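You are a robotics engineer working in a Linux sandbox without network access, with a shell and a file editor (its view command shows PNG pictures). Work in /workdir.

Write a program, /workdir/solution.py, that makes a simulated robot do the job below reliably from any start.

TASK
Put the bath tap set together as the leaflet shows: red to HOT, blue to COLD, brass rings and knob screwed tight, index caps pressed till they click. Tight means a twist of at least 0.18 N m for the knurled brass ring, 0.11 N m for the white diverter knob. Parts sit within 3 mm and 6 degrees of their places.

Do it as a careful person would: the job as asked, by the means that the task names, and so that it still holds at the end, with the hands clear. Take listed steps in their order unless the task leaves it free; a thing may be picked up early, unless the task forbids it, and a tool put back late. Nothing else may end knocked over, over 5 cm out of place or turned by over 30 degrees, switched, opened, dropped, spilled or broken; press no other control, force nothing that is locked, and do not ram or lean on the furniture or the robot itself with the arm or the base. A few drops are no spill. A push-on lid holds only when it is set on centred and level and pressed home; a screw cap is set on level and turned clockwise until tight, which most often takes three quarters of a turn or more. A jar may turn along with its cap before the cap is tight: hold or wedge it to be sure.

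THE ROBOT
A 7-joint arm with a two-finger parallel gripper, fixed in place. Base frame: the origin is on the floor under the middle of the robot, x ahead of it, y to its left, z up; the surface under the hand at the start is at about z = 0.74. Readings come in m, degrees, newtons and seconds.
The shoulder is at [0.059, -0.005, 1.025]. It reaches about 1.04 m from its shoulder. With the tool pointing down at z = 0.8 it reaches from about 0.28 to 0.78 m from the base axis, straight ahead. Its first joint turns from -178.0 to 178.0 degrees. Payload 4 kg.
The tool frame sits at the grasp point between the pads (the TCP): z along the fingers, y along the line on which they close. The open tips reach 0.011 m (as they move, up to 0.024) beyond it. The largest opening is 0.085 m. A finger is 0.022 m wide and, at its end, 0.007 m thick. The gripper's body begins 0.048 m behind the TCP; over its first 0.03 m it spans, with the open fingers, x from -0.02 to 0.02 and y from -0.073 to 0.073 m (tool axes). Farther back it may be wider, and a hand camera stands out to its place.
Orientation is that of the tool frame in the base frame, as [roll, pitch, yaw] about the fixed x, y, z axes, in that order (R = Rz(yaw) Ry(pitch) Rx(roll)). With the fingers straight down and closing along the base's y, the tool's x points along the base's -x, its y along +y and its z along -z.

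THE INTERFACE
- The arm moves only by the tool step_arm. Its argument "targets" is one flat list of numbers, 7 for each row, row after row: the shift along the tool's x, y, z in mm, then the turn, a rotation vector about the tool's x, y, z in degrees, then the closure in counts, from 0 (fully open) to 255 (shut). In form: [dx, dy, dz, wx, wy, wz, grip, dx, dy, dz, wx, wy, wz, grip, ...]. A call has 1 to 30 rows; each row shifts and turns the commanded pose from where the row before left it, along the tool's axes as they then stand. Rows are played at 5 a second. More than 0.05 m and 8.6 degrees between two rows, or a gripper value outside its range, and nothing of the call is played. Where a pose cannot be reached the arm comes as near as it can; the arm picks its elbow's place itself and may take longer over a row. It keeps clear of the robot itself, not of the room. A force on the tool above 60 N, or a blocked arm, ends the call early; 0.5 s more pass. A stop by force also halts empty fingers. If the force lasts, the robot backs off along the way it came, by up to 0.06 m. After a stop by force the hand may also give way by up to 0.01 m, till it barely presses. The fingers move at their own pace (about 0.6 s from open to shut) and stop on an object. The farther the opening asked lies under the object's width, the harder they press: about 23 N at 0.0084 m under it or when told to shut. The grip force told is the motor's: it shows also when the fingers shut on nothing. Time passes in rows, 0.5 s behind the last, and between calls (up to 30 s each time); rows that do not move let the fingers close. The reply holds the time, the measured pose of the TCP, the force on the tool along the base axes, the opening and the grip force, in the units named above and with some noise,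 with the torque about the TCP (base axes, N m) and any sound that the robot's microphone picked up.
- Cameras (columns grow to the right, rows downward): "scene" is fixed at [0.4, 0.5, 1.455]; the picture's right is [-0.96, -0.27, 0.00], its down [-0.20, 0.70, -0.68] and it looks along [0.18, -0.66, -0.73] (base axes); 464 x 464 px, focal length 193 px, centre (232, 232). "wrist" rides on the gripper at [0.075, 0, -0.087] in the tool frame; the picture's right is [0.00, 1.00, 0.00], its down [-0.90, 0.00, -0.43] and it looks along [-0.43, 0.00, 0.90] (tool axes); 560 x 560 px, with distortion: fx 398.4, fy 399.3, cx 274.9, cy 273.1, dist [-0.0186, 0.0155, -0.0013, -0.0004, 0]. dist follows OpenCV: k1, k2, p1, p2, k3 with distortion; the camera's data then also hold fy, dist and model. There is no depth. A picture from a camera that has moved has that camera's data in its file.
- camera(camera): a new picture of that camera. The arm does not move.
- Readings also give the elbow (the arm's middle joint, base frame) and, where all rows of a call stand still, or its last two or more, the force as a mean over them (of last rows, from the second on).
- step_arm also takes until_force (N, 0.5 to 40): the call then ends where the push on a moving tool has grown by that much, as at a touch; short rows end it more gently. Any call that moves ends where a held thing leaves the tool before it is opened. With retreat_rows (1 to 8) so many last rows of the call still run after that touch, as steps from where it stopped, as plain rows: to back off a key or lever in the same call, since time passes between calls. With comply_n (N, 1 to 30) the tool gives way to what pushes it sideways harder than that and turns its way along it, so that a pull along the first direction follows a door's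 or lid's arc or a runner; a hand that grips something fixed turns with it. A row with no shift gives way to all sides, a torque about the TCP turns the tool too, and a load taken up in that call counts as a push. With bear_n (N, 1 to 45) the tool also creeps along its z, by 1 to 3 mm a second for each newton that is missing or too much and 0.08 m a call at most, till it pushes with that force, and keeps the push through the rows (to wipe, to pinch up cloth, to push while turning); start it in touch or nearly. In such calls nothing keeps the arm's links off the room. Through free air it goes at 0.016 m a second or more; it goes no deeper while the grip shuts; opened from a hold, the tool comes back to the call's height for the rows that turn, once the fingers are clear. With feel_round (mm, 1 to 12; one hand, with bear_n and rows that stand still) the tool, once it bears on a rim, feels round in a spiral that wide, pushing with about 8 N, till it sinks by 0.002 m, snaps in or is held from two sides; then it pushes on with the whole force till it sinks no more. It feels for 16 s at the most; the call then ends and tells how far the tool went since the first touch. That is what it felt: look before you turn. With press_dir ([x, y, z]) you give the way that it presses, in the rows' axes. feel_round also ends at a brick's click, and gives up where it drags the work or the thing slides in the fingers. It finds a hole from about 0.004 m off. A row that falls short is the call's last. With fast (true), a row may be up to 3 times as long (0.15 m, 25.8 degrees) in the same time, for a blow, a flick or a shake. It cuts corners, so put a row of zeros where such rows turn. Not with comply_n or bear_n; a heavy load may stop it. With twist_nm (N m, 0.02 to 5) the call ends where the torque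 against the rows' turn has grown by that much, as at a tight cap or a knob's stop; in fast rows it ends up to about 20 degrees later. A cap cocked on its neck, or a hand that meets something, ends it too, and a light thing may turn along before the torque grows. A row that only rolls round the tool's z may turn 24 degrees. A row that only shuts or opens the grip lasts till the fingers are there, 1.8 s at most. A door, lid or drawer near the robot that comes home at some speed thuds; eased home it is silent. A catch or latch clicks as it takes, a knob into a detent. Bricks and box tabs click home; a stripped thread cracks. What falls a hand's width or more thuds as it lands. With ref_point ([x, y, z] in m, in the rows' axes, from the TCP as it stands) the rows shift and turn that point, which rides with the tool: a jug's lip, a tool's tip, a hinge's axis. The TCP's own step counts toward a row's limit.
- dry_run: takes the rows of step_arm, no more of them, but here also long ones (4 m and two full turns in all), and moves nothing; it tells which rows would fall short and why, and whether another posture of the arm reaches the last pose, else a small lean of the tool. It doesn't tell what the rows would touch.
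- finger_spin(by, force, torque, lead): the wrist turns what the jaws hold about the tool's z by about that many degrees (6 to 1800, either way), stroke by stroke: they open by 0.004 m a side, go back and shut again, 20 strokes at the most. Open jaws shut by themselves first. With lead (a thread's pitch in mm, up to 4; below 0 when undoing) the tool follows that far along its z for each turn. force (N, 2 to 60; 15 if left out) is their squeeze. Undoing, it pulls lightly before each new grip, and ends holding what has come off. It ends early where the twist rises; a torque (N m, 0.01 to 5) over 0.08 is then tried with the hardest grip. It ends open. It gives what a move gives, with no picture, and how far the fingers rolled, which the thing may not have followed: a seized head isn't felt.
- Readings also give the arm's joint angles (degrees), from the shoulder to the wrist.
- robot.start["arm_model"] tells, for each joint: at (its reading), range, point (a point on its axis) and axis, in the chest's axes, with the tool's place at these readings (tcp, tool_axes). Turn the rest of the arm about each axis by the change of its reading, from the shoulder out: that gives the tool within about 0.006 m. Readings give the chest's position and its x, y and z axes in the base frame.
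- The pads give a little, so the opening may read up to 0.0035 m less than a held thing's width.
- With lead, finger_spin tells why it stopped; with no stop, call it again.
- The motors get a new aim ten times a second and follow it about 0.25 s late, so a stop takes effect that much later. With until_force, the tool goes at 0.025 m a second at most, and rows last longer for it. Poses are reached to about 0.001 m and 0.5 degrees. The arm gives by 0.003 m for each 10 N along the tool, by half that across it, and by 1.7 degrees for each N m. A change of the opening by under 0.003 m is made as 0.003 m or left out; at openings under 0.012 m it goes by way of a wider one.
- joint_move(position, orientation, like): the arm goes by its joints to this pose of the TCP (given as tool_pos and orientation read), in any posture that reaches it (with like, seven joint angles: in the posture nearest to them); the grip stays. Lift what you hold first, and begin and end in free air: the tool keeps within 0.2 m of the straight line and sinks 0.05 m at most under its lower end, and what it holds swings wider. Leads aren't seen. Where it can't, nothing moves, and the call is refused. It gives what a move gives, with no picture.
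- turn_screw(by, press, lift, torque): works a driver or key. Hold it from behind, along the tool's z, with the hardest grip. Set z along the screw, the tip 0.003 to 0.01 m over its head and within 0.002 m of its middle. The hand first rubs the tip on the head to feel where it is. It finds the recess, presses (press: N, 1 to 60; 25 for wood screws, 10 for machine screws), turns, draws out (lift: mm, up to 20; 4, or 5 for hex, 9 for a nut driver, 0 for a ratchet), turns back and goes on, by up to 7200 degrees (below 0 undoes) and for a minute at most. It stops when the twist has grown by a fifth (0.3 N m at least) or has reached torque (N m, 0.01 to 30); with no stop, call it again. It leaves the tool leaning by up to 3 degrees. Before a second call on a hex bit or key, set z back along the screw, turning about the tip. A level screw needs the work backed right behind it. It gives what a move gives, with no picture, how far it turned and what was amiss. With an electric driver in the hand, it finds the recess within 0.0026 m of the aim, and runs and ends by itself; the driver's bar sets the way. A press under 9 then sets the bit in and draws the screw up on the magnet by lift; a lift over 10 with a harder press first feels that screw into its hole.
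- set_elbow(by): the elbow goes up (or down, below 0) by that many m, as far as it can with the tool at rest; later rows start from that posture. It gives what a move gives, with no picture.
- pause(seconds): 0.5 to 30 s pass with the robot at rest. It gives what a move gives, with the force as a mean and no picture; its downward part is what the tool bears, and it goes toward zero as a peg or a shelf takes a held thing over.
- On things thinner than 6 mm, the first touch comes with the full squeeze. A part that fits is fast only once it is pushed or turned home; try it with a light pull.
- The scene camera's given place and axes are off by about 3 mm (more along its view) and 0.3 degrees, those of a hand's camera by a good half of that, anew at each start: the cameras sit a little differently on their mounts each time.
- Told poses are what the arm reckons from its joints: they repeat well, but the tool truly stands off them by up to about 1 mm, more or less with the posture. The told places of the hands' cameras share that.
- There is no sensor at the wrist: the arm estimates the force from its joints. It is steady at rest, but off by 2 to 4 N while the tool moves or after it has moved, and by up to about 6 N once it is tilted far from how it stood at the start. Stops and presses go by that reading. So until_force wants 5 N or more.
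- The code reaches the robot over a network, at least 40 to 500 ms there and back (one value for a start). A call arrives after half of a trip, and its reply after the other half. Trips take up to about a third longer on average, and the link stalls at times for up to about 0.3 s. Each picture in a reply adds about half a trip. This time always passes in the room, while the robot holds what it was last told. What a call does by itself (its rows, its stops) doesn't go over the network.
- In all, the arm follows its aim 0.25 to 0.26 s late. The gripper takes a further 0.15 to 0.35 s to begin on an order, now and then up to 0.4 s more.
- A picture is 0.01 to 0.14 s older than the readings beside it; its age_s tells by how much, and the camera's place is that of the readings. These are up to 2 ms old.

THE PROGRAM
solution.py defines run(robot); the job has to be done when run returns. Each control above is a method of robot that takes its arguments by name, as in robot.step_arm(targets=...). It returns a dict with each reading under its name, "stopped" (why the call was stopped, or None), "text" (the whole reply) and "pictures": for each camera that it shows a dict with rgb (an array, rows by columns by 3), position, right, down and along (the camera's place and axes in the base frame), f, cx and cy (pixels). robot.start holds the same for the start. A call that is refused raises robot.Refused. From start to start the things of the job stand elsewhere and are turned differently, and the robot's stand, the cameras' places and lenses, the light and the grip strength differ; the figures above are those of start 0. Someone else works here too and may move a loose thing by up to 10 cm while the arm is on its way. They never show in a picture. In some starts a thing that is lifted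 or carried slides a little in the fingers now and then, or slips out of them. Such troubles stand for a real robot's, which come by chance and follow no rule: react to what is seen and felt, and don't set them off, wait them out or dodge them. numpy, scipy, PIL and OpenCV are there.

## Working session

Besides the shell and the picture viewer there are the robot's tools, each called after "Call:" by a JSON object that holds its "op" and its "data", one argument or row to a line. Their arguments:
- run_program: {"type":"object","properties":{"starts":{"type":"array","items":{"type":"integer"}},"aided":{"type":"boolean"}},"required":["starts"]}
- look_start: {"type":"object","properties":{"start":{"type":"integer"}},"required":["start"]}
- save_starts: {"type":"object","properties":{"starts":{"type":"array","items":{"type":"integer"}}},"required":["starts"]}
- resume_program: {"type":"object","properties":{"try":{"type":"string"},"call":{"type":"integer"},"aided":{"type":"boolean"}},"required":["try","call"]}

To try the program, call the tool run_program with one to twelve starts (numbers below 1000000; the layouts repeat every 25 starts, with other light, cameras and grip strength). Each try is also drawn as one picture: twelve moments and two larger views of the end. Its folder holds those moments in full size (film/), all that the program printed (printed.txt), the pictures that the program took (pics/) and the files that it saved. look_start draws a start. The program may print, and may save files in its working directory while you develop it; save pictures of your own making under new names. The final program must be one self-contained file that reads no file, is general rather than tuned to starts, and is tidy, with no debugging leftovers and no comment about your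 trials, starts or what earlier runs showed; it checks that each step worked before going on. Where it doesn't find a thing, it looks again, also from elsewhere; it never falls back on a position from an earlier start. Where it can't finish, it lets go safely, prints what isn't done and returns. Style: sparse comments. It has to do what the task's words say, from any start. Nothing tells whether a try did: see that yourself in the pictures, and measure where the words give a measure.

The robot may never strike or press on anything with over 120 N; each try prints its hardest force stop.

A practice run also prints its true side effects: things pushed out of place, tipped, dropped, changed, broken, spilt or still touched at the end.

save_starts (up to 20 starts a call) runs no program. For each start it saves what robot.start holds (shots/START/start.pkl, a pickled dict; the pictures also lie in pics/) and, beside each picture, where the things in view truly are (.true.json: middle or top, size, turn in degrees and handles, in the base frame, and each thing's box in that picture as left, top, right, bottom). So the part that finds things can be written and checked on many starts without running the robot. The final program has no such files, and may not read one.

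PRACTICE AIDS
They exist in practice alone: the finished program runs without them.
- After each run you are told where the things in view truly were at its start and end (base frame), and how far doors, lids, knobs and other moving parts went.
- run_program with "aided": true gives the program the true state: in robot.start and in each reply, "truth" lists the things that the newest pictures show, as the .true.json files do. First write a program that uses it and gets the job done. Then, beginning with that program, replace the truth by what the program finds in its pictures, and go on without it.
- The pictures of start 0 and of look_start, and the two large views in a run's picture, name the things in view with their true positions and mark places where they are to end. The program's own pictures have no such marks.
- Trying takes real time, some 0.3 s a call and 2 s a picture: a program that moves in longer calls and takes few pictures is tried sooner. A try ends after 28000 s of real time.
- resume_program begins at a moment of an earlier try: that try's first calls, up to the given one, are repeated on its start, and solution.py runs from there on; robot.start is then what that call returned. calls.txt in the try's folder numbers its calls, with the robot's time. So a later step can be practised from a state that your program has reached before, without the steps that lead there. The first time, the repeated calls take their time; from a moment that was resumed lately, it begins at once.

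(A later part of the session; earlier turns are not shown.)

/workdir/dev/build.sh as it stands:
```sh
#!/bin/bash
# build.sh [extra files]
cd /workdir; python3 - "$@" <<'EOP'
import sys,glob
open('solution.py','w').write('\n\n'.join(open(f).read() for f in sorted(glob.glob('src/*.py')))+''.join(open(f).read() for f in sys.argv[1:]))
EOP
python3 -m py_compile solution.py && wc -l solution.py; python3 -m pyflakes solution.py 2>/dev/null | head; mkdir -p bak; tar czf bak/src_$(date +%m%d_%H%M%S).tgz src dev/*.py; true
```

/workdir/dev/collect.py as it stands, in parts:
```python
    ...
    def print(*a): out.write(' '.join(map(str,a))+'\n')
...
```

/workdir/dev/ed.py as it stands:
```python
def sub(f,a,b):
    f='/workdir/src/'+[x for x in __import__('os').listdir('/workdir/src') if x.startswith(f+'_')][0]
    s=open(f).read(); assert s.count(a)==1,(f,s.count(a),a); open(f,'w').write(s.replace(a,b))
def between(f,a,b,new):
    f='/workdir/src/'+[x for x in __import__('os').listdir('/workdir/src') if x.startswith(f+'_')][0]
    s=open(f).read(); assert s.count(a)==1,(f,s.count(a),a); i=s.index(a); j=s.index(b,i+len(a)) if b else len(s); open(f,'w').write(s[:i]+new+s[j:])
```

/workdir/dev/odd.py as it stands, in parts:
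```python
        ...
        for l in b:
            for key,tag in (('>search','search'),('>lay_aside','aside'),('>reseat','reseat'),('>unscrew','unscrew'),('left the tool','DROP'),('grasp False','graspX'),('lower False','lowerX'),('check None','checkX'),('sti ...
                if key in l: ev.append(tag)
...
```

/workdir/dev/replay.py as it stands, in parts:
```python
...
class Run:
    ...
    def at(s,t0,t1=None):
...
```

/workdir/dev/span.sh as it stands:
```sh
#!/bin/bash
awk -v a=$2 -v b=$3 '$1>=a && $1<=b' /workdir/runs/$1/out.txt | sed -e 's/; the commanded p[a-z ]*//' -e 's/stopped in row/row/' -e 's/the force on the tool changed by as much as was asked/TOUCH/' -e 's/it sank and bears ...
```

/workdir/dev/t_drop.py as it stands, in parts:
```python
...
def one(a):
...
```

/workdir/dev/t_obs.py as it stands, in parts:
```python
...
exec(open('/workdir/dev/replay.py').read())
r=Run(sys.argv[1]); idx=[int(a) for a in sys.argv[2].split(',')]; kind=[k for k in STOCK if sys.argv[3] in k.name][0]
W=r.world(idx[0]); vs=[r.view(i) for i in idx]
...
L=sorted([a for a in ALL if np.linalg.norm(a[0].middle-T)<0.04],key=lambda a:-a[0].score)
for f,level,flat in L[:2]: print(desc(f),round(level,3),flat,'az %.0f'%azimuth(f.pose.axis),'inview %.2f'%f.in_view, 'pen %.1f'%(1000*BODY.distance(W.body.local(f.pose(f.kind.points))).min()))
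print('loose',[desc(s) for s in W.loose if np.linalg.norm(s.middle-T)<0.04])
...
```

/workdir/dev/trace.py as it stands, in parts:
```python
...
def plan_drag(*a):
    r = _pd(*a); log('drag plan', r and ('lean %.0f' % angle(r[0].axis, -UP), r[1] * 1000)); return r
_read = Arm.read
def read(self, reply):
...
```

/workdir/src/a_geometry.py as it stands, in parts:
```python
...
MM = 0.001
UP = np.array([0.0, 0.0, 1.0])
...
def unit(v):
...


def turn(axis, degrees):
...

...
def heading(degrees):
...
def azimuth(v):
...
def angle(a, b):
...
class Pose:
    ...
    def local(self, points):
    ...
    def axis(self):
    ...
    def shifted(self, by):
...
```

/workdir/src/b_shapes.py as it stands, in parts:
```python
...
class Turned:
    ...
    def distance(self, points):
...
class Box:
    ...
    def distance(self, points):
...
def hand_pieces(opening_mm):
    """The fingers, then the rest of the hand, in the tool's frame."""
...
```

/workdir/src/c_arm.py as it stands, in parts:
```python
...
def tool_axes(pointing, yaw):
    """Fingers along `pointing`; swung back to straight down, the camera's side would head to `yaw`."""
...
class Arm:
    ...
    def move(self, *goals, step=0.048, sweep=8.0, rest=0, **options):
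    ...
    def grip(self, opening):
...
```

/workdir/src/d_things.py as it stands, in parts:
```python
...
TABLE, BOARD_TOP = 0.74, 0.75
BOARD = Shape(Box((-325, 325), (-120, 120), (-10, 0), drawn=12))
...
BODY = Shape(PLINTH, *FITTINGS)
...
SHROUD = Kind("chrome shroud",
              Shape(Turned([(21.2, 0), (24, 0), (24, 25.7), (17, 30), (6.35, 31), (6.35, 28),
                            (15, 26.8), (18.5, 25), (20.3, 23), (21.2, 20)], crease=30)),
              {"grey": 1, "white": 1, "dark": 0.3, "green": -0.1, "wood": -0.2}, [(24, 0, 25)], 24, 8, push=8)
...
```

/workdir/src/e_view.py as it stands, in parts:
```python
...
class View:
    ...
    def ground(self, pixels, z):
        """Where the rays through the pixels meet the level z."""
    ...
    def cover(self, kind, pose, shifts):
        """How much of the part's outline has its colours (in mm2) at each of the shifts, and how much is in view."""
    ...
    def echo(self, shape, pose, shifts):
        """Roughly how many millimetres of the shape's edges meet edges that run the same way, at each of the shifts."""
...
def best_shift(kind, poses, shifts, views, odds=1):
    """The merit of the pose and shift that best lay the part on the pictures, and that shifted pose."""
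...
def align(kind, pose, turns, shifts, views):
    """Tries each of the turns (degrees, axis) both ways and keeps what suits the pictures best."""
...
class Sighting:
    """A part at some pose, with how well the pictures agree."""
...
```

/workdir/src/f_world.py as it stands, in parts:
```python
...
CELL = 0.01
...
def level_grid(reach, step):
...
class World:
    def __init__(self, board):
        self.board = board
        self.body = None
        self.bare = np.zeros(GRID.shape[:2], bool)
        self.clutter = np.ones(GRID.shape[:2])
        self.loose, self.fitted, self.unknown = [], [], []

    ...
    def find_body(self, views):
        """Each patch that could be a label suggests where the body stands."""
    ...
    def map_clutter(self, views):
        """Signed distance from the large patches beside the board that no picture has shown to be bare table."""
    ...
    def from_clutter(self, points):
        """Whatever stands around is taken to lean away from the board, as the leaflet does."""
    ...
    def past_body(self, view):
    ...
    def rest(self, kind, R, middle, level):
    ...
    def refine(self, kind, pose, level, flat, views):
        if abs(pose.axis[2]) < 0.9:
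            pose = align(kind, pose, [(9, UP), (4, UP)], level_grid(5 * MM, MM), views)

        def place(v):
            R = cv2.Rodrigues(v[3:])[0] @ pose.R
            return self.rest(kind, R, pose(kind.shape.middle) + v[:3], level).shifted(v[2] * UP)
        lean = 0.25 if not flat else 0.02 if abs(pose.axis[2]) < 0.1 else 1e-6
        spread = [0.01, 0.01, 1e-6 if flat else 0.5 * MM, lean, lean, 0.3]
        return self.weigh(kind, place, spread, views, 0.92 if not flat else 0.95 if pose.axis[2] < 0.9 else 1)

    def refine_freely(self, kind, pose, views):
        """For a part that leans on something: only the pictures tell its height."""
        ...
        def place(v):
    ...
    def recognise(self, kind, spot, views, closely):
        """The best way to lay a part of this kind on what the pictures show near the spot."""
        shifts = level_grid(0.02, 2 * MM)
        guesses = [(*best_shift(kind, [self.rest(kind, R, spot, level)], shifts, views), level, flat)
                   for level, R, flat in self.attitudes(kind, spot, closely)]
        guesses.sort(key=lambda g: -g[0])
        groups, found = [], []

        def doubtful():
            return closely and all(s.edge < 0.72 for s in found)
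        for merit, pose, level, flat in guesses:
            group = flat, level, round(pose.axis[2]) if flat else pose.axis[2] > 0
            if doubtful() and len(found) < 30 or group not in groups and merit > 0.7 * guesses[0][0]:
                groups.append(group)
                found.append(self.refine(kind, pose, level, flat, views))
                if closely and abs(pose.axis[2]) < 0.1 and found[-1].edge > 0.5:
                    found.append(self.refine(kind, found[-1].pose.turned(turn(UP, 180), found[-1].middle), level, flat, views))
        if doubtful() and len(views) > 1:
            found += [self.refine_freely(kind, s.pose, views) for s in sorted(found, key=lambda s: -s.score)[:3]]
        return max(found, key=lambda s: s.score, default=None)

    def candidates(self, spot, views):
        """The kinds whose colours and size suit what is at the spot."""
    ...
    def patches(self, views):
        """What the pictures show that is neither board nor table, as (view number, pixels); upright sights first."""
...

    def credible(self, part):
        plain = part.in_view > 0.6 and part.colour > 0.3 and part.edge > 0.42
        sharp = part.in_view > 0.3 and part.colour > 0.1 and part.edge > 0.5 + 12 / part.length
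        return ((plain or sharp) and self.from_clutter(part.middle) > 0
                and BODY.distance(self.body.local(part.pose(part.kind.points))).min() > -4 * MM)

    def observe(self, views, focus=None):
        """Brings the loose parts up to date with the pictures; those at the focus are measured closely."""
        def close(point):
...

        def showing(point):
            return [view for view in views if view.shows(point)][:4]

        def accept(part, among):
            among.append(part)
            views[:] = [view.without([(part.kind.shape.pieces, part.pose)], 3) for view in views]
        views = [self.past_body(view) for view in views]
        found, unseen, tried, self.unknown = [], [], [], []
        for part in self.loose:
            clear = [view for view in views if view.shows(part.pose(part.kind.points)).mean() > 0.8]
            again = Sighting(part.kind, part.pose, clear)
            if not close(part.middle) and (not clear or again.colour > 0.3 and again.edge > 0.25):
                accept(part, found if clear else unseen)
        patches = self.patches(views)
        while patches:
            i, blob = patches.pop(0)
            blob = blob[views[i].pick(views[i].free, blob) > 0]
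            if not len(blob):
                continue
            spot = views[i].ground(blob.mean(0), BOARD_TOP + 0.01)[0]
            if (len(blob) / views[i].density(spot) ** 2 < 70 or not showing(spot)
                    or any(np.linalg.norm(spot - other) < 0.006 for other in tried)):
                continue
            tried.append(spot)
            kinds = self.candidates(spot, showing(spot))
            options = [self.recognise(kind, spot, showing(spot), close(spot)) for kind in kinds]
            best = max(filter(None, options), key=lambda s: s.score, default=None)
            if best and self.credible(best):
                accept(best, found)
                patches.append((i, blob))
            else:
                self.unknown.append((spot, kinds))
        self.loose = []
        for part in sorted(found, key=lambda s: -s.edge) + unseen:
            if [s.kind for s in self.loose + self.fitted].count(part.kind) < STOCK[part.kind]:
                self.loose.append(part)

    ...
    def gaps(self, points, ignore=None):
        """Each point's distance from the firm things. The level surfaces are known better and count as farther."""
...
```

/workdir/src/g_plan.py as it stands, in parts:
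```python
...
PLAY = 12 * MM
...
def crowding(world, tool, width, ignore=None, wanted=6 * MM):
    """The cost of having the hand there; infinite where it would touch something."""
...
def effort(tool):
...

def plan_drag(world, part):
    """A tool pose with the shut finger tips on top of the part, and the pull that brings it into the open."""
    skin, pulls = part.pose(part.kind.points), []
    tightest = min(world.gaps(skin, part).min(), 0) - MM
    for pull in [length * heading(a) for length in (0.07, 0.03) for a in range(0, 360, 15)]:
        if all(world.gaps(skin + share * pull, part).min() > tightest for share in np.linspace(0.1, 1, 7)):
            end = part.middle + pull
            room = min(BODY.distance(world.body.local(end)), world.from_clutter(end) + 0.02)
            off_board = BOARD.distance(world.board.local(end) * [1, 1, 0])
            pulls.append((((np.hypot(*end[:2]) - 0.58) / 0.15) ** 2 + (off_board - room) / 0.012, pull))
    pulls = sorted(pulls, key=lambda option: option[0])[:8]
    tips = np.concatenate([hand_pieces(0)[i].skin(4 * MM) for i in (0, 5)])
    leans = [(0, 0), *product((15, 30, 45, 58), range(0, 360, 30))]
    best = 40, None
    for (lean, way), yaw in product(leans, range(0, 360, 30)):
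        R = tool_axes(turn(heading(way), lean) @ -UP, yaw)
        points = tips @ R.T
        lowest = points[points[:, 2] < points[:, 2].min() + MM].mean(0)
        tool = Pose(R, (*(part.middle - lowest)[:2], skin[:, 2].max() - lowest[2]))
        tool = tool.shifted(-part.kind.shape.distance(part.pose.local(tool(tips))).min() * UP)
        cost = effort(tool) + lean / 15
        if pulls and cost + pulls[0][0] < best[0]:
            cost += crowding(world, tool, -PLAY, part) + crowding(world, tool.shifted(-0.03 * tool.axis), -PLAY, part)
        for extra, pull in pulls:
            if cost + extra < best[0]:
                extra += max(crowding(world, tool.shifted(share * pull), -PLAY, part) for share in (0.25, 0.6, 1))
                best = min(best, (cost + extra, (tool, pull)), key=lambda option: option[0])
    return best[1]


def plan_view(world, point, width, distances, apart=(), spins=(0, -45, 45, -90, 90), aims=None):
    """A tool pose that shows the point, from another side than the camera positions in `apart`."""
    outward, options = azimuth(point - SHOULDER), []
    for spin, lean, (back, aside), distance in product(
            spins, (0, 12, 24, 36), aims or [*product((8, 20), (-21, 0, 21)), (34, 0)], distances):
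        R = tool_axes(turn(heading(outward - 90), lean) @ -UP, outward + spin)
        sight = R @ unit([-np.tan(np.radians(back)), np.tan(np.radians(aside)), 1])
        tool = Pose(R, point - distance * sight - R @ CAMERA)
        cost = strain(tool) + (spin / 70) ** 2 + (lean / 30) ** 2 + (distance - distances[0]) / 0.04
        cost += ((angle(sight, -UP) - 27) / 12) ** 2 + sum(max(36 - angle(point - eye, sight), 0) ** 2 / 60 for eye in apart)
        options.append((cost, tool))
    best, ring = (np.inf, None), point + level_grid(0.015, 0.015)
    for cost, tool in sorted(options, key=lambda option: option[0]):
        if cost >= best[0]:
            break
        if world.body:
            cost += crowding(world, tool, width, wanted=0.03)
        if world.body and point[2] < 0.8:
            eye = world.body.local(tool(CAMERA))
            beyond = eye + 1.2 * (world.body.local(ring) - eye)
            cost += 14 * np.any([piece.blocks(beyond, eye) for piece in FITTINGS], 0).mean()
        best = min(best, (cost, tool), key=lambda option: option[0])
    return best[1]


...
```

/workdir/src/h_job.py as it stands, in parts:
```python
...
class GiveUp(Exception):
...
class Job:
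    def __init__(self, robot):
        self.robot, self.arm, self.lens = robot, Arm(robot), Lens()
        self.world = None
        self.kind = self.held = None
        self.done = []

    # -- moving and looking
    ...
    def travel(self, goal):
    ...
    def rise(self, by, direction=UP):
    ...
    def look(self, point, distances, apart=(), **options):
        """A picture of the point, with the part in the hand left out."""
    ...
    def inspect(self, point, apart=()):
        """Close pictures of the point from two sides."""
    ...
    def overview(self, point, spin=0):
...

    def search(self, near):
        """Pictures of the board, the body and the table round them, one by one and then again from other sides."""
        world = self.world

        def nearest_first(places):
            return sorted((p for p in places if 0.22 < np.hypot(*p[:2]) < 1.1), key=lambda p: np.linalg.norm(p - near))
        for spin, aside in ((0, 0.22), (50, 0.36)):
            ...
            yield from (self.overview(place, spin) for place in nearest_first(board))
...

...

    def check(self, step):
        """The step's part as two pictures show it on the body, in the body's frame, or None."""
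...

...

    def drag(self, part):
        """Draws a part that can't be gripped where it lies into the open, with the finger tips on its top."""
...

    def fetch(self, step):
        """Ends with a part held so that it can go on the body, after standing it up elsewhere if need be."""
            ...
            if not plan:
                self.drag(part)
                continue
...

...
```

View /workdir/v/see.png

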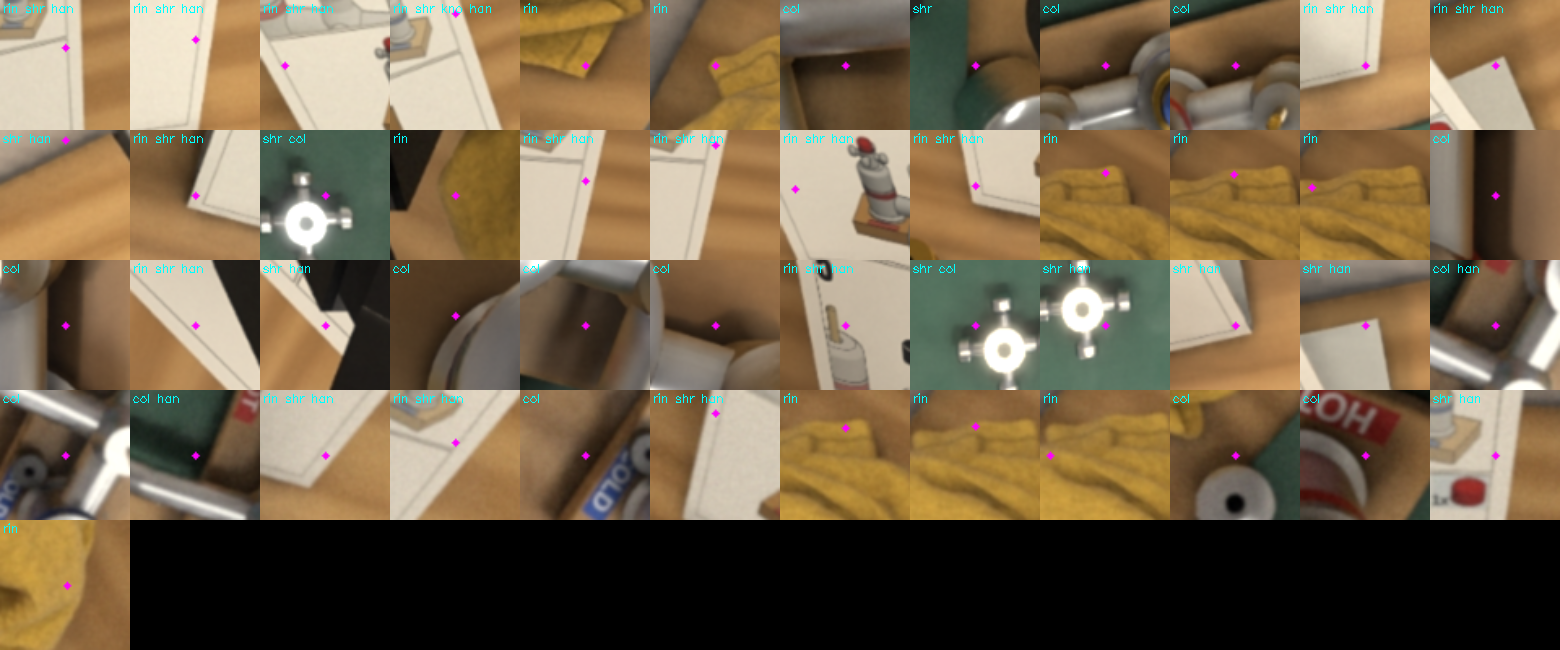

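```bash
cd /workdir && cat > /tmp/e.py <<'EOF'
exec(open('dev/ed.py').read())
sub('f','self.loose, self.fitted, self.unknown =','self.loose, self.fitted, self.doubtful =')
sub('f','found, unseen, tried, self.unknown = [], [], [], []','found, unseen, tried = [], [], []')
sub('f','''            kinds = self.candidates(spot, showing(spot))
            options = [self.recognise(kind, spot, showing(spot), close(spot)) for kind in kinds]
            best = max(filter(None, options), key=lambda s: s.score, default=None)
''','''            options = [self.recognise(kind, spot, showing(spot), close(spot))
                       for kind in self.candidates(spot, showing(spot))]
            best = max(options, key=lambda s: s.score, default=None)
''')
sub('f','''        return max(found, key=lambda s: s.score, default=None)

    def candidates''','''        return max(found, key=lambda s: s.score)

    def candidates''')
sub('f','self.unknown.append((spot, kinds))','self.doubtful += [s for s in options if self.from_clutter(s.middle) > 2 * CELL]')
sub('f','''        def doubtful():
''','''        def unsure():
''')
sub('f','if doubtful() and len(found) < 30','if unsure() and len(found) < 30')
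sub('f','if doubtful() and len(views)','if unsure() and len(views)')
between('h','    def search(self, near):','    def check(self','''    def search(self, near, spin, aside):
        """Pictures of the board, the body and the table round them, one by one."""
        world = self.world

        def overviews(places):
            places = sorted(places, key=lambda place: np.linalg.norm(place - near))
            return (self.overview(place, spin) for place in places if 0.22 < np.hypot(*place[:2]) < 1.1)
        board = [world.board([x, 0, 0]) for x in np.linspace(-0.34, 0.34, 5)]
        yield from overviews([near * [1, 1, 0] + BOARD_TOP * UP] + board)
        for x, y in product((-0.035, 0.035), (-aside / 6, aside / 6)):
            yield self.look(world.body([x, y, 0.025]), (0.25, 0.3))
        yield from overviews([world.board([x, y, 0]) for x in np.linspace(-0.5, 0.5, 6) for y in (-aside, aside)])

    def leads(self, kind, seat):
        """Places where a part of that kind may lie: those known, those that a search turns up, and doubtful ones."""
        world = self.world

        def known():
            for _ in range(4):
                yield from sorted((p.middle for p in world.loose if p.kind is kind), key=lambda p: np.linalg.norm(p - seat))
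        near = next(known(), seat)
        yield from known()
        for spin, aside in ((0, 0.22), (50, 0.36)):
            world.doubtful = []
            for view in self.search(near, spin, aside):
                world.find_body([view])
                world.map_clutter([view])
                world.observe([view])
                yield from known()
            for part in sorted((p for p in world.doubtful if p.kind is kind), key=lambda p: -p.score)[:6]:
                yield part.middle
                yield from known()

    def locate(self, step):
        """A loose part for the step, measured just now."""
        world, looks = self.world, []
        for near in self.leads(step.kind, world.body([step.x, 0, 0])):
            eyes = [eye for point, eye in looks if np.linalg.norm(point - near) < 0.02]
            if len(eyes) >= 8:
                continue
            views = self.inspect(near, eyes[-4:])
            looks += [(near, view.pose.p) for view in views]
            world.observe(views, near)
            for part in world.loose:
                if part.kind is step.kind and np.linalg.norm(part.middle - near) < 0.025 and part.edge > 0.5:
                    if all(Sighting(part.kind, part.pose, [view]).edge > 0.35 for view in views):
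                        return part
        raise GiveUp(f"no {step.kind.name} was found")

''')
EOF
python3 /tmp/e.py; dev/build.sh dev/trace.py dev/chaos.py; cat dev/t_drop.py; cat /tmp/loc.txt
```

```text
1931 solution.py
exec(open('/workdir/dev/replay.py').read())
from multiprocessing import Pool
def one(a):
    name,seed=a; rng=np.random.default_rng(seed); r=Run(name); out=[]
    lf=[t for x in r.shots for t in x['truth'] if 'leaflet' in t['name']]
    for _ in range(N):
        i=rng.choice([i for i in range(len(r.shots)) if r.held(i)]); W=r.world(i); kind=r.held(i)[0]; c=r.shots[i]['tool'][1]
        while True:
            P=np.r_[c[:2]+rng.normal(0,0.06,2),0.76]; tilt=rng.choice(kind.rests); R=turn(heading(rng.uniform(0,360)),tilt)@turn(UP,rng.uniform(0,90))
            pose=W.rest(kind,R,P,W.level(P)); g=W.gaps(pose(kind.points))
            if g.min()>0 and W.from_clutter(pose(kind.points)).min()>0: break
        part=Sighting(kind,pose,[]); W.loose.append(part); t0=time.time()
        step=[s for ss in LEAFLET for s in ss if s.kind is kind and s not in [f.step for f in W.fitted]][0]
        plan,direct=plan_fetch(W,part,step)
        gap=9; dr=None if plan else plan_drag(W,part)
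        if dr: plan=Plan(-1,-PLAY,dr[0],None,None); direct=False
        if plan and lf:
            L=Pose(turn(UP,lf[0]['yaw']),(*lf[0]['centre'][:2],0.74)); q=L.local(plan.pick(hand_points(round(plan.width/MM))[0])); s=np.sign(L.local(W.board.p)[1])
            q=q[(np.abs(q[:,0])<0.21)&(q[:,2]<0.27)]; gap=((q[:,1]*s-0.0965+q[:,2]*0.5)*0.89).min() if len(q) else 9
        out.append((name,kind.name,tilt,W.body.local(part.middle)*1000,np.hypot(*P[:2]),plan and plan.cost,direct,gap*1000,time.time()-t0,W.from_clutter(P)*1000))
    return out
N=int(sys.argv[1])
with Pool(2) as p: res=sum(p.map(one,[(os.path.basename(r.dir),k) for k,r in enumerate(runs('018'))],1),[])
print(len(res),'none',sum(x[5] is None for x in res),'drag',sum(x[5]==-1 for x in res),'leaflet',sum(x[7]<0 for x in res),'direct',sum(x[6] for x in res),'time max %.1f'%max(x[8] for x in res))
for x in sorted(res,key=lambda x:x[1][-6:]):
    if x[5] is None or x[7]<0: print(x[0][-7:],x[1],x[2],x[3],'r%.2f'%x[4],x[5] and round(x[5]),'gap %.0f'%min(x[7],99),'cl %.0f'%x[9])
```

```bash
cd /workdir && cat > /tmp/e.py <<'EOF'
exec(open('dev/ed.py').read())
between('g','def plan_drag(world, part):','def plan_view(','''def ways_out(world, part):
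    """Straight strokes, as (cost, stroke), along which the part can slide to a more open place."""
    skin, strokes = part.pose(part.kind.points), []
    tightest = min(world.gaps(skin, part).min(), 0) - MM
    for stroke in [length * heading(a) for length in (0.06, 0.025) for a in range(0, 360, 15)]:
        if all(world.gaps(skin + share * stroke, part).min() > tightest for share in np.linspace(0.1, 1, 7)):
            end = part.middle + stroke
            room = min(BODY.distance(world.body.local(end)), world.from_clutter(end) + 0.02)
            off_board = BOARD.distance(world.board.local(end) * [1, 1, 0])
            strokes.append((((np.hypot(*end[:2]) - 0.58) / 0.15) ** 2 + (off_board - room) / 0.008, stroke))
    return strokes


def plan_push(world, part, tried):
    """A tool pose with the shut fingers behind the part, or else on top of it, and a stroke unlike those tried."""
    strokes = [(cost + 8 * sum(angle(stroke, other) < 25 for other in tried), stroke) for cost, stroke in ways_out(world, part)]
    heights = part.pose(part.kind.points)[:, 2]
    tips = np.concatenate([hand_pieces(0)[i].skin(6 * MM) for i in (0, 5)])
    leans, options = [(0, 0), *product((20, 40, 57), range(0, 360, 30))], []
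    for (cost, stroke), (lean, way), yaw in product(sorted(strokes, key=lambda s: s[0])[:20], leans, range(0, 360, 90)):
        R = tool_axes(turn(heading(way), lean) @ -UP, azimuth(stroke) + yaw)
        points = tips @ R.T
        cost += effort(Pose(R, part.middle)) + lean / 30
        for extra, depth in ((0, 0.65 * np.ptp(heights)), (3, 4 * MM), (14, 0)) if cost < np.inf else ():
            low = points[:, 2].min()
            touch = points[points[:, 2] < low + depth + MM].mean(0)
            options.append((cost + extra, Pose(R, (*(part.middle - touch)[:2], heights.max() - depth - low)), stroke, depth))
    best = 60, None
    for cost, tool, stroke, depth in sorted(options, key=lambda option: option[0]):
        if cost >= best[0]:
            break
        if crowding(world, tool, -PLAY, part) == np.inf:
            continue
        backs = -np.arange(0, 0.06, 1.5 * MM)[:, None] * unit(stroke) * (depth > 0)
        clear = part.kind.shape.distance(part.pose.local(tool(tips) + backs[:, None])).min(1) > 2 * MM
        tool = tool.shifted(backs[clear.argmax()])
        for shift, ignore in [(share * stroke, part) for share in (0, 0.3, 0.65, 1)] + [(-0.025 * tool.axis, None)]:
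            if cost < best[0]:
                cost += crowding(world, tool.shifted(shift), -PLAY, ignore) / 2
        if cost < best[0]:
            best = cost, (tool if depth else tool.shifted(-2.5 * MM * UP), stroke)
    return best[1]


''')
between('h','    def drag(self, part):','    def fetch(','''    def push(self, part):
        """Sweeps a part that can't be gripped where it lies into the open."""
        tried = [stroke for place, stroke in self.pushes if np.linalg.norm(place - part.middle) < 0.01]
        arm, plan = self.arm, plan_push(self.world, part, tried)
        if not plan:
            raise GiveUp(f"the hand can't get at the {part.kind.name}")
        tool, stroke = plan
        self.pushes.append((part.middle, stroke))
        arm.grip(0)
        if self.travel(tool.shifted(-0.045 * tool.axis)):
            if not arm.move(tool, step=4 * MM, until_force=15):
                arm.move(tool.shifted(stroke), step=4 * MM, until_force=20)
                part.pose = part.pose.shifted((arm.pose.p - tool.p) * [1, 1, 0])
            self.rise(0.045, -tool.axis)

''')
sub('h','self.drag(part)','self.push(part)')
sub('h','''        self.done = []
''','''        self.done, self.pushes = [], []
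''')
EOF
python3 /tmp/e.py; sed -i "s/plan_drag/plan_push/g; s/'drag'/'push'/; s/'drag plan'/'push plan'/" dev/trace.py; sed -i "s/('>drag','drag')/('>push','push')/" dev/odd.py; sed -i 's/plan_drag(W,part)/plan_push(W,part,[])/; s/if dr: plan=Plan(-1,/if dr: plan=Plan(-1-(part.kind.shape.distance(part.pose.local(dr[0](hand_points(-12)[0]))).min()<0.001),/; s/.drag.,sum(x\[5\]==-1 for x in res)/"push",sum(x[5]==-1 for x in res),"top",sum(x[5]==-2 for x in res)/' dev/t_drop.py; dev/build.sh dev/trace.py dev/chaos.py; sleep 200; cat /tmp/loc.txt
```

```text
1945 solution.py
```

```bash
cd /workdir && while pgrep -f t_locate >/dev/null; do sleep 5; done; cat /tmp/loc.txt; export OMP_NUM_THREADS=1; (python3 dev/t_drop.py 20 > /tmp/drop.txt 2>&1 &) ; sleep 1
```

```text
red cartridge 21 edge 0.60 0.78
blue cartridge 22 edge 0.55 0.79
brass ring 29 edge 0.58 0.69
chrome shroud 36 edge 0.42 0.66
black collar 37 edge 0.55 0.83
white knob 28 edge 0.74 0.90
cross handle 28 edge 0.57 0.70
red index cap 29 edge 0.64 0.80
blue index cap 33 edge 0.73 0.83
019_start25 684.9 white knob [602.0 -18.7 785.8] tilt 90 c0.38 e0.74 s71 err 1.5 dt 39
019_start30 442.2 black collar [ 394.4 -456.6  758.0] tilt 0 c0.71 e0.55 s158 err 0.6 dt 0
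019_start30 703.1 black collar [ 388.1 -474.7  763.0] tilt 68 c0.61 e0.67 s63 err 19.0 dt 68
019_start30 785.1 black collar [ 389.3 -472.8  763.0] tilt 68 c0.90 e0.86 s64 err 17.0 dt 68
019_start31 428.6 chrome shroud [  94.8 -632.9  771.9] tilt 3 c0.66 e0.54 s452 err 6.9 dt 177
019_start31 473.4 chrome shroud [ 114.4 -636.3  775.9] tilt 121 c0.59 e0.42 s371 err 13.9 dt 59
019_start31 570.8 chrome shroud [ 108.3 -637.9  776.1] tilt 121 c0.55 e0.44 s366 err 14.3 dt 59
019_start35 112.3 None err 0.0 dt 0
019_start35 196.1 blue cartridge [ 171.4 -686.6  789.2] tilt 1 c0.64 e0.55 s196 err 1.9 dt 1
018_start5 634.6 chrome shroud [ 233.9 -732.4  764.6] tilt 8 c0.76 e0.54 s488 err 1.9 dt 8
```

```bash
cd /workdir && export OMP_NUM_THREADS=1; sed -i "s/idx=\[int(a) for a in sys.argv\[2\].split(',')\]/idx=[r.at(float(sys.argv[2]))-1,r.at(float(sys.argv[2]))] if '.' in sys.argv[2] else [int(a) for a in sys.argv[2].split(',')]/; s/in L\[:2\]: print/in L[:2]+[a for a in L[2:] if a[2] and a[0].kind is kind and abs(a[0].pose.axis[2])>0.9][:3]: print/" dev/t_obs.py; python3 dev/t_obs.py 019_start35 112.3 'red cart';  python3 dev/t_obs.py 018_start5 634.6 shroud 0.23,-0.73; cp v/see.png v/a.png; python3 dev/t_obs.py 019_start30 785.1 collar; cp v/see.png v/b.png;  python3 dev/t_obs.py 019_start31 428.6 shroud 0.1,-0.63; python3 dev/t_obs.py 019_start31 473.4 shroud 0.1,-0.63; python3 -c "
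import cv2,numpy as np
cv2.imwrite('v/see.png',cv2.resize(np.vstack([cv2.imread('v/%s.png'%n) for n in ('a','b','see')]),None,fx=0.7,fy=0.7))"
```

```text
([0.413, -0.651, 0.771], 55, 32.0)
([0.413, -0.651, 0.771], 55, 32.0)
red cartridge [ 413.6 -650.6  771.8] tilt 54 c0.76 e0.75 s397 0.74 False az -85 inview 1.00 pen 51.1
chrome shroud [ 441.4 -663.3  768.8] tilt 58 c0.77 e0.18 s341 0.74 False az 139 inview 1.00 pen 90.9
loose []
([0.233, -0.734, 0.765], 0, -20.0)
([0.233, -0.734, 0.765], 0, -20.0)
chrome shroud [ 230.4 -731.7  778.6] tilt 55 c0.72 e0.22 s310 0.75 False az 84 inview 1.00 pen 131.7
chrome shroud [ 237.2 -734.1  777.8] tilt 56 c0.67 e0.21 s300 0.75 False az -58 inview 1.00 pen 126.0
chrome shroud [ 241.9 -731.0  765.5] tilt 0 c0.60 e0.20 s283 0.75 True az 36 inview 1.00 pen 124.6
chrome shroud [ 238.9 -731.8  765.5] tilt 180 c0.65 e0.18 s-292 0.75 True az 89 inview 1.00 pen 126.9
loose ['chrome shroud [ 233.9 -732.4  764.6] tilt 8 c0.76 e0.54 s488']
([0.393, -0.457, 0.758], 0, 172.0)
([0.393, -0.457, 0.758], 0, 172.0)
black collar [ 393.7 -455.8  758.0] tilt 0 c0.73 e0.62 s185 0.75 True az -67 inview 1.00 pen 9.8
black collar [ 395.9 -455.3  763.1] tilt 52 c0.69 e0.35 s93 0.75 False az 8 inview 1.00 pen 5.5
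black collar [ 394.1 -476.0  780.0] tilt 0 c0.28 e0.17 s4 0.772 True az 163 inview 0.89 pen 2.0
black collar [ 393.5 -455.9  758.0] tilt 0 c-0.00 e0.00 s-0 0.75 True az 0 inview 0.00 pen 10.0
loose ['black collar [ 389.3 -472.8  763.0] tilt 68 c0.90 e0.86 s64']
([0.095, -0.633, 0.765], 180, 26.0)
([0.095, -0.633, 0.765], 180, 26.0)
chrome shroud [  99.3 -630.7  765.5] tilt 0 c0.59 e0.30 s336 0.75 True az 179 inview 1.00 pen 49.0
chrome shroud [  94.4 -629.2  778.5] tilt 55 c0.68 e0.30 s328 0.75 False az 94 inview 1.00 pen 51.9
chrome shroud [  98.5 -632.2  765.5] tilt 180 c0.60 e0.31 s105 0.75 True az 118 inview 1.00 pen 49.6
loose ['chrome shroud [  94.8 -632.9  771.9] tilt 3 c0.66 e0.54 s452']
([0.109, -0.643, 0.765], 180, 144.0)
([0.109, -0.643, 0.765], 180, 144.0)
chrome shroud [ 114.4 -636.3  776.0] tilt 121 c0.59 e0.42 s370 0.75 False az 48 inview 1.00 pen 31.8
chrome shroud [ 113.8 -641.9  778.4] tilt 53 c0.61 e0.31 s304 0.75 False az -2 inview 1.00 pen 34.2
chrome shroud [ 112.1 -641.1  765.5] tilt 0 c0.55 e0.30 s283 0.75 True az -28 inview 1.00 pen 34.8
chrome shroud [ 107.8 -643.5  765.5] tilt 180 c0.37 e0.60 s93 0.75 True az -47 inview 0.26 pen 38.7
chrome shroud [ 111.5 -642.3  765.5] tilt 180 c0.57 e0.34 s83 0.75 True az -116 inview 1.00 pen 35.2
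loose ['chrome shroud [ 114.4 -636.3  776.0] tilt 121 c0.59 e0.42 s370']
```

View /workdir/v/see.png

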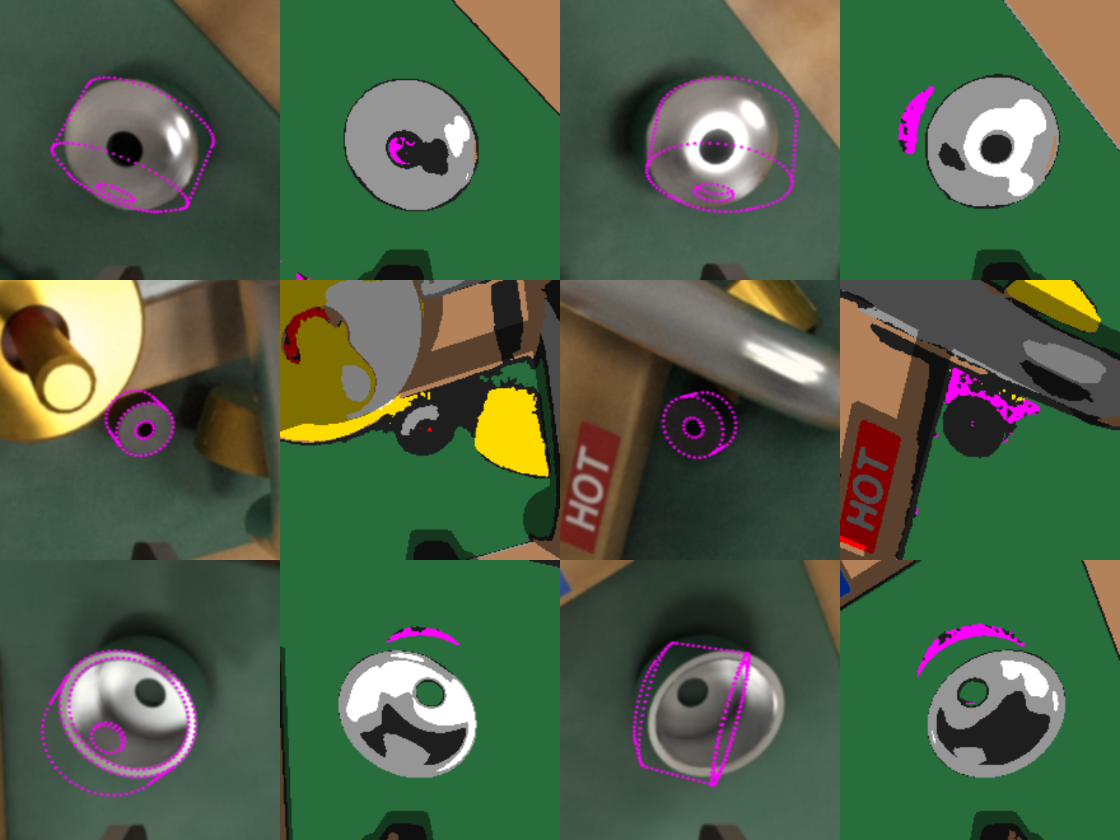

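```bash
cd /workdir && export OMP_NUM_THREADS=1; cat > /tmp/a.py <<'EOF'
exec(open('/workdir/dev/replay.py').read())
ims=[]
for name,t,T,tilt in (('018_start5',634.6,[0.233,-0.734,0.765],0),('019_start31',473.4,[0.109,-0.643,0.765],180),('019_start31',428.6,[0.095,-0.633,0.765],180)):
    r=Run(name); i=r.at(t); W=r.world(i-1); vs=[W.past_body(r.view(j)) for j in (i-1,i)]; T=np.array(T)
    print([ (vs[k].ground(b.mean(0),0.76)[0]-T)*1000 for k,b in W.patches(vs) if np.linalg.norm(vs[k].ground(b.mean(0),0.76)[0]-T)<0.05])
    pose=W.rest(SHROUD,turn([1,0,0],tilt),T,0.75); sh=level_grid(0.02,MM)
    c=sum(v.cover(SHROUD,pose,sh)[0]/12 for v in vs); e=sum(v.echo(SHROUD.shape,pose,sh) for v in vs)
    print(sh[c.argmax()]*1000,c.max(),sh[e.argmax()]*1000,e.max(),sh[(c+e).argmax()]*1000)
EOF
python3 /tmp/a.py; cat /tmp/drop.txt
```

```text
[array([26.8, -1.1, -5.0]), array([-5.7, -0.6, -5.0]), array([ 5.8,  3.2, -5.0])]
[-1.0  0.0  0.0] 290.6571187857391 [0.0 0.0 0.0] 362.461033521279 [0.0 0.0 0.0]
[array([23.6, -9.4, -5.0]), array([ -0.1, -25.9,  -5.0]), array([ 8.1,  8.2, -5.0]), array([-11.9,  -2.2,  -5.0])]
[-1.0  1.0  0.0] 251.27203316141737 [0.0 0.0 0.0] 515.9923516356453 [0.0 0.0 0.0]
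[array([25.2, -5.1, -5.0]), array([-5.8, -2.4, -5.0]), array([ -3.6, -25.5,  -5.0]), array([12.1,  8.3, -5.0])]
[0.0 1.0 0.0] 269.8949004206486 [0.0 0.0 0.0] 486.70340520272526 [0.0 0.0 0.0]
```

```bash
cd /workdir && cat > /tmp/e.py <<'EOF'
exec(open('dev/ed.py').read())
sub('f','''        if abs(pose.axis[2]) < 0.9:
            pose = align(''','''        pose = best_shift(kind, [pose], level_grid(9 * MM, MM), views)[1]
        if abs(pose.axis[2]) < 0.9:
            pose = align(''')
sub('f','''        shifts = level_grid(0.02, 2 * MM)
        guesses = [''','''        shifts = level_grid(min(0.008 + kind.shape.size, 0.028), 2 * MM)
        guesses = [''')
sub('f','''            found += [self.refine_freely(kind, s.pose, views) for s in sorted(found, key=lambda s: -s.score)[:3]]
''','''            leaning = [self.refine_freely(kind, s.pose, views) for s in sorted(found, key=lambda s: -s.score)[:3]]
            found += [s for s in leaning if s.edge > 0.56 and s.in_view > 0.6]
''')
sub('f','''        return ((plain or sharp) and self.from_clutter(part.middle) > 0
''','''        return ((plain or sharp) and self.from_clutter(part.middle) > (-0.015 if sharp and closely else 0)
''')
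sub('f','def credible(self, part):','def credible(self, part, closely):')
sub('f','self.credible(best):','self.credible(best, close(spot)):')
sub('f','sorted(found, key=lambda s: -s.edge) + unseen','sorted(found, key=lambda s: -s.edge * s.in_view) + unseen')
EOF
python3 /tmp/e.py; dev/build.sh dev/trace.py dev/chaos.py; export OMP_NUM_THREADS=1; while pgrep -f t_drop >/dev/null; do sleep 5; done; cat /tmp/drop.txt; for a in "019_start35 112.3 red" "018_start5 634.6 shroud 0.23,-0.73" "019_start30 785.1 collar" "019_start30 703.1 collar" "019_start31 428.6 shroud 0.1,-0.63" "019_start31 473.4 shroud 0.1,-0.63" "019_start25 684.9 knob"; do python3 dev/t_obs.py $a | tail -1; done
```

```text
1947 solution.py
180 none 4 push 20 top 19 leaflet 0 direct 69 time max 37.5
_start7 black collar 0 [-31.3  23.3  30.0] r0.73 None gap 99 cl 130
_start1 blue index cap 90 [ 36.7 -22.6  32.4] r0.67 None gap 99 cl 148
_start1 red index cap 180 [ 19.8 -39.6  28.2] r0.65 None gap 99 cl 154
start11 red index cap 90 [-36.5  22.3  32.4] r0.66 None gap 99 cl 138
loose []
loose ['chrome shroud [ 232.9 -734.1  765.5] tilt 0 c0.76 e0.67 s658']
loose ['black collar [ 393.7 -455.8  758.0] tilt 0 c0.73 e0.62 s186']
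loose ['black collar [ 393.7 -455.7  758.0] tilt 0 c0.72 e0.60 s179']
loose ['chrome shroud [  95.0 -632.8  765.5] tilt 180 c0.65 e0.59 s623']
loose ['chrome shroud [ 108.8 -642.8  765.5] tilt 180 c0.61 e0.64 s636']
loose ['white knob [602.0 -18.7 785.8] tilt 90 c0.38 e0.75 s72']
```

```bash
cd /workdir && export OMP_NUM_THREADS=1; dev/span.sh 019_start35 85 135 | grep -v "find_body"| cut -c1-130; sed -i "s/'pen %.1f'%(/'cl %.0f'%(1000*W.from_clutter(f.middle)),'pen %.1f'%(/" dev/t_obs.py; python3 dev/t_obs.py 019_start35 112.3 'red cart'
```

```text
 88.7 on_seat None 
 95.7 on_seat None 
 95.7 check None TRUE d [53.8 -128.8 -75.0] tilt 55 yaw 32.0
 101.1 >search red cartridge
 112.3 locate red cartridge [413.6 -650.6 771.5] tilt 54 c0.76 e0.76 TRUE d [-0.6 -0.4 -0.5] tilt 55 yaw 32.0
 112.3 None
 112.3 plan c7.0 pitch 60 tip 20.8 lean 14 tilt 0
 129.2 grasp True w 24.9 miss [1.0 -0.1 -0.9]
 130.4 >put_down [479.9 -351.9 751.0] t0.0 y35.0
([0.413, -0.651, 0.771], 55, 32.0)
([0.413, -0.651, 0.771], 55, 32.0)
chrome shroud [ 444.6 -673.9  768.7] tilt 58 c0.92 e0.23 s453 0.74 False az 120 inview 1.00 cl -30 pen 102.1
chrome shroud [ 444.5 -671.2  768.7] tilt 57 c0.88 e0.22 s416 0.74 False az 164 inview 1.00 cl -20 pen 96.4
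loose []
```

```bash
cd /workdir && cat > /tmp/e.py <<'EOF'
exec(open('dev/ed.py').read())
sub('f','''            best = max(options, key=lambda s: s.score, default=None)
''','''            best = max(options, key=lambda s: s.score * min(s.edge, 0.45) ** 2, default=None)
''')
EOF
python3 /tmp/e.py; export OMP_NUM_THREADS=1; python3 dev/t_obs.py 019_start35 112.3 'red cart' | tail -1; dev/build.sh dev/trace.py
```

```text
loose ['red cartridge [ 413.6 -650.6  771.8] tilt 54 c0.76 e0.75 s398']
1917 solution.py
```

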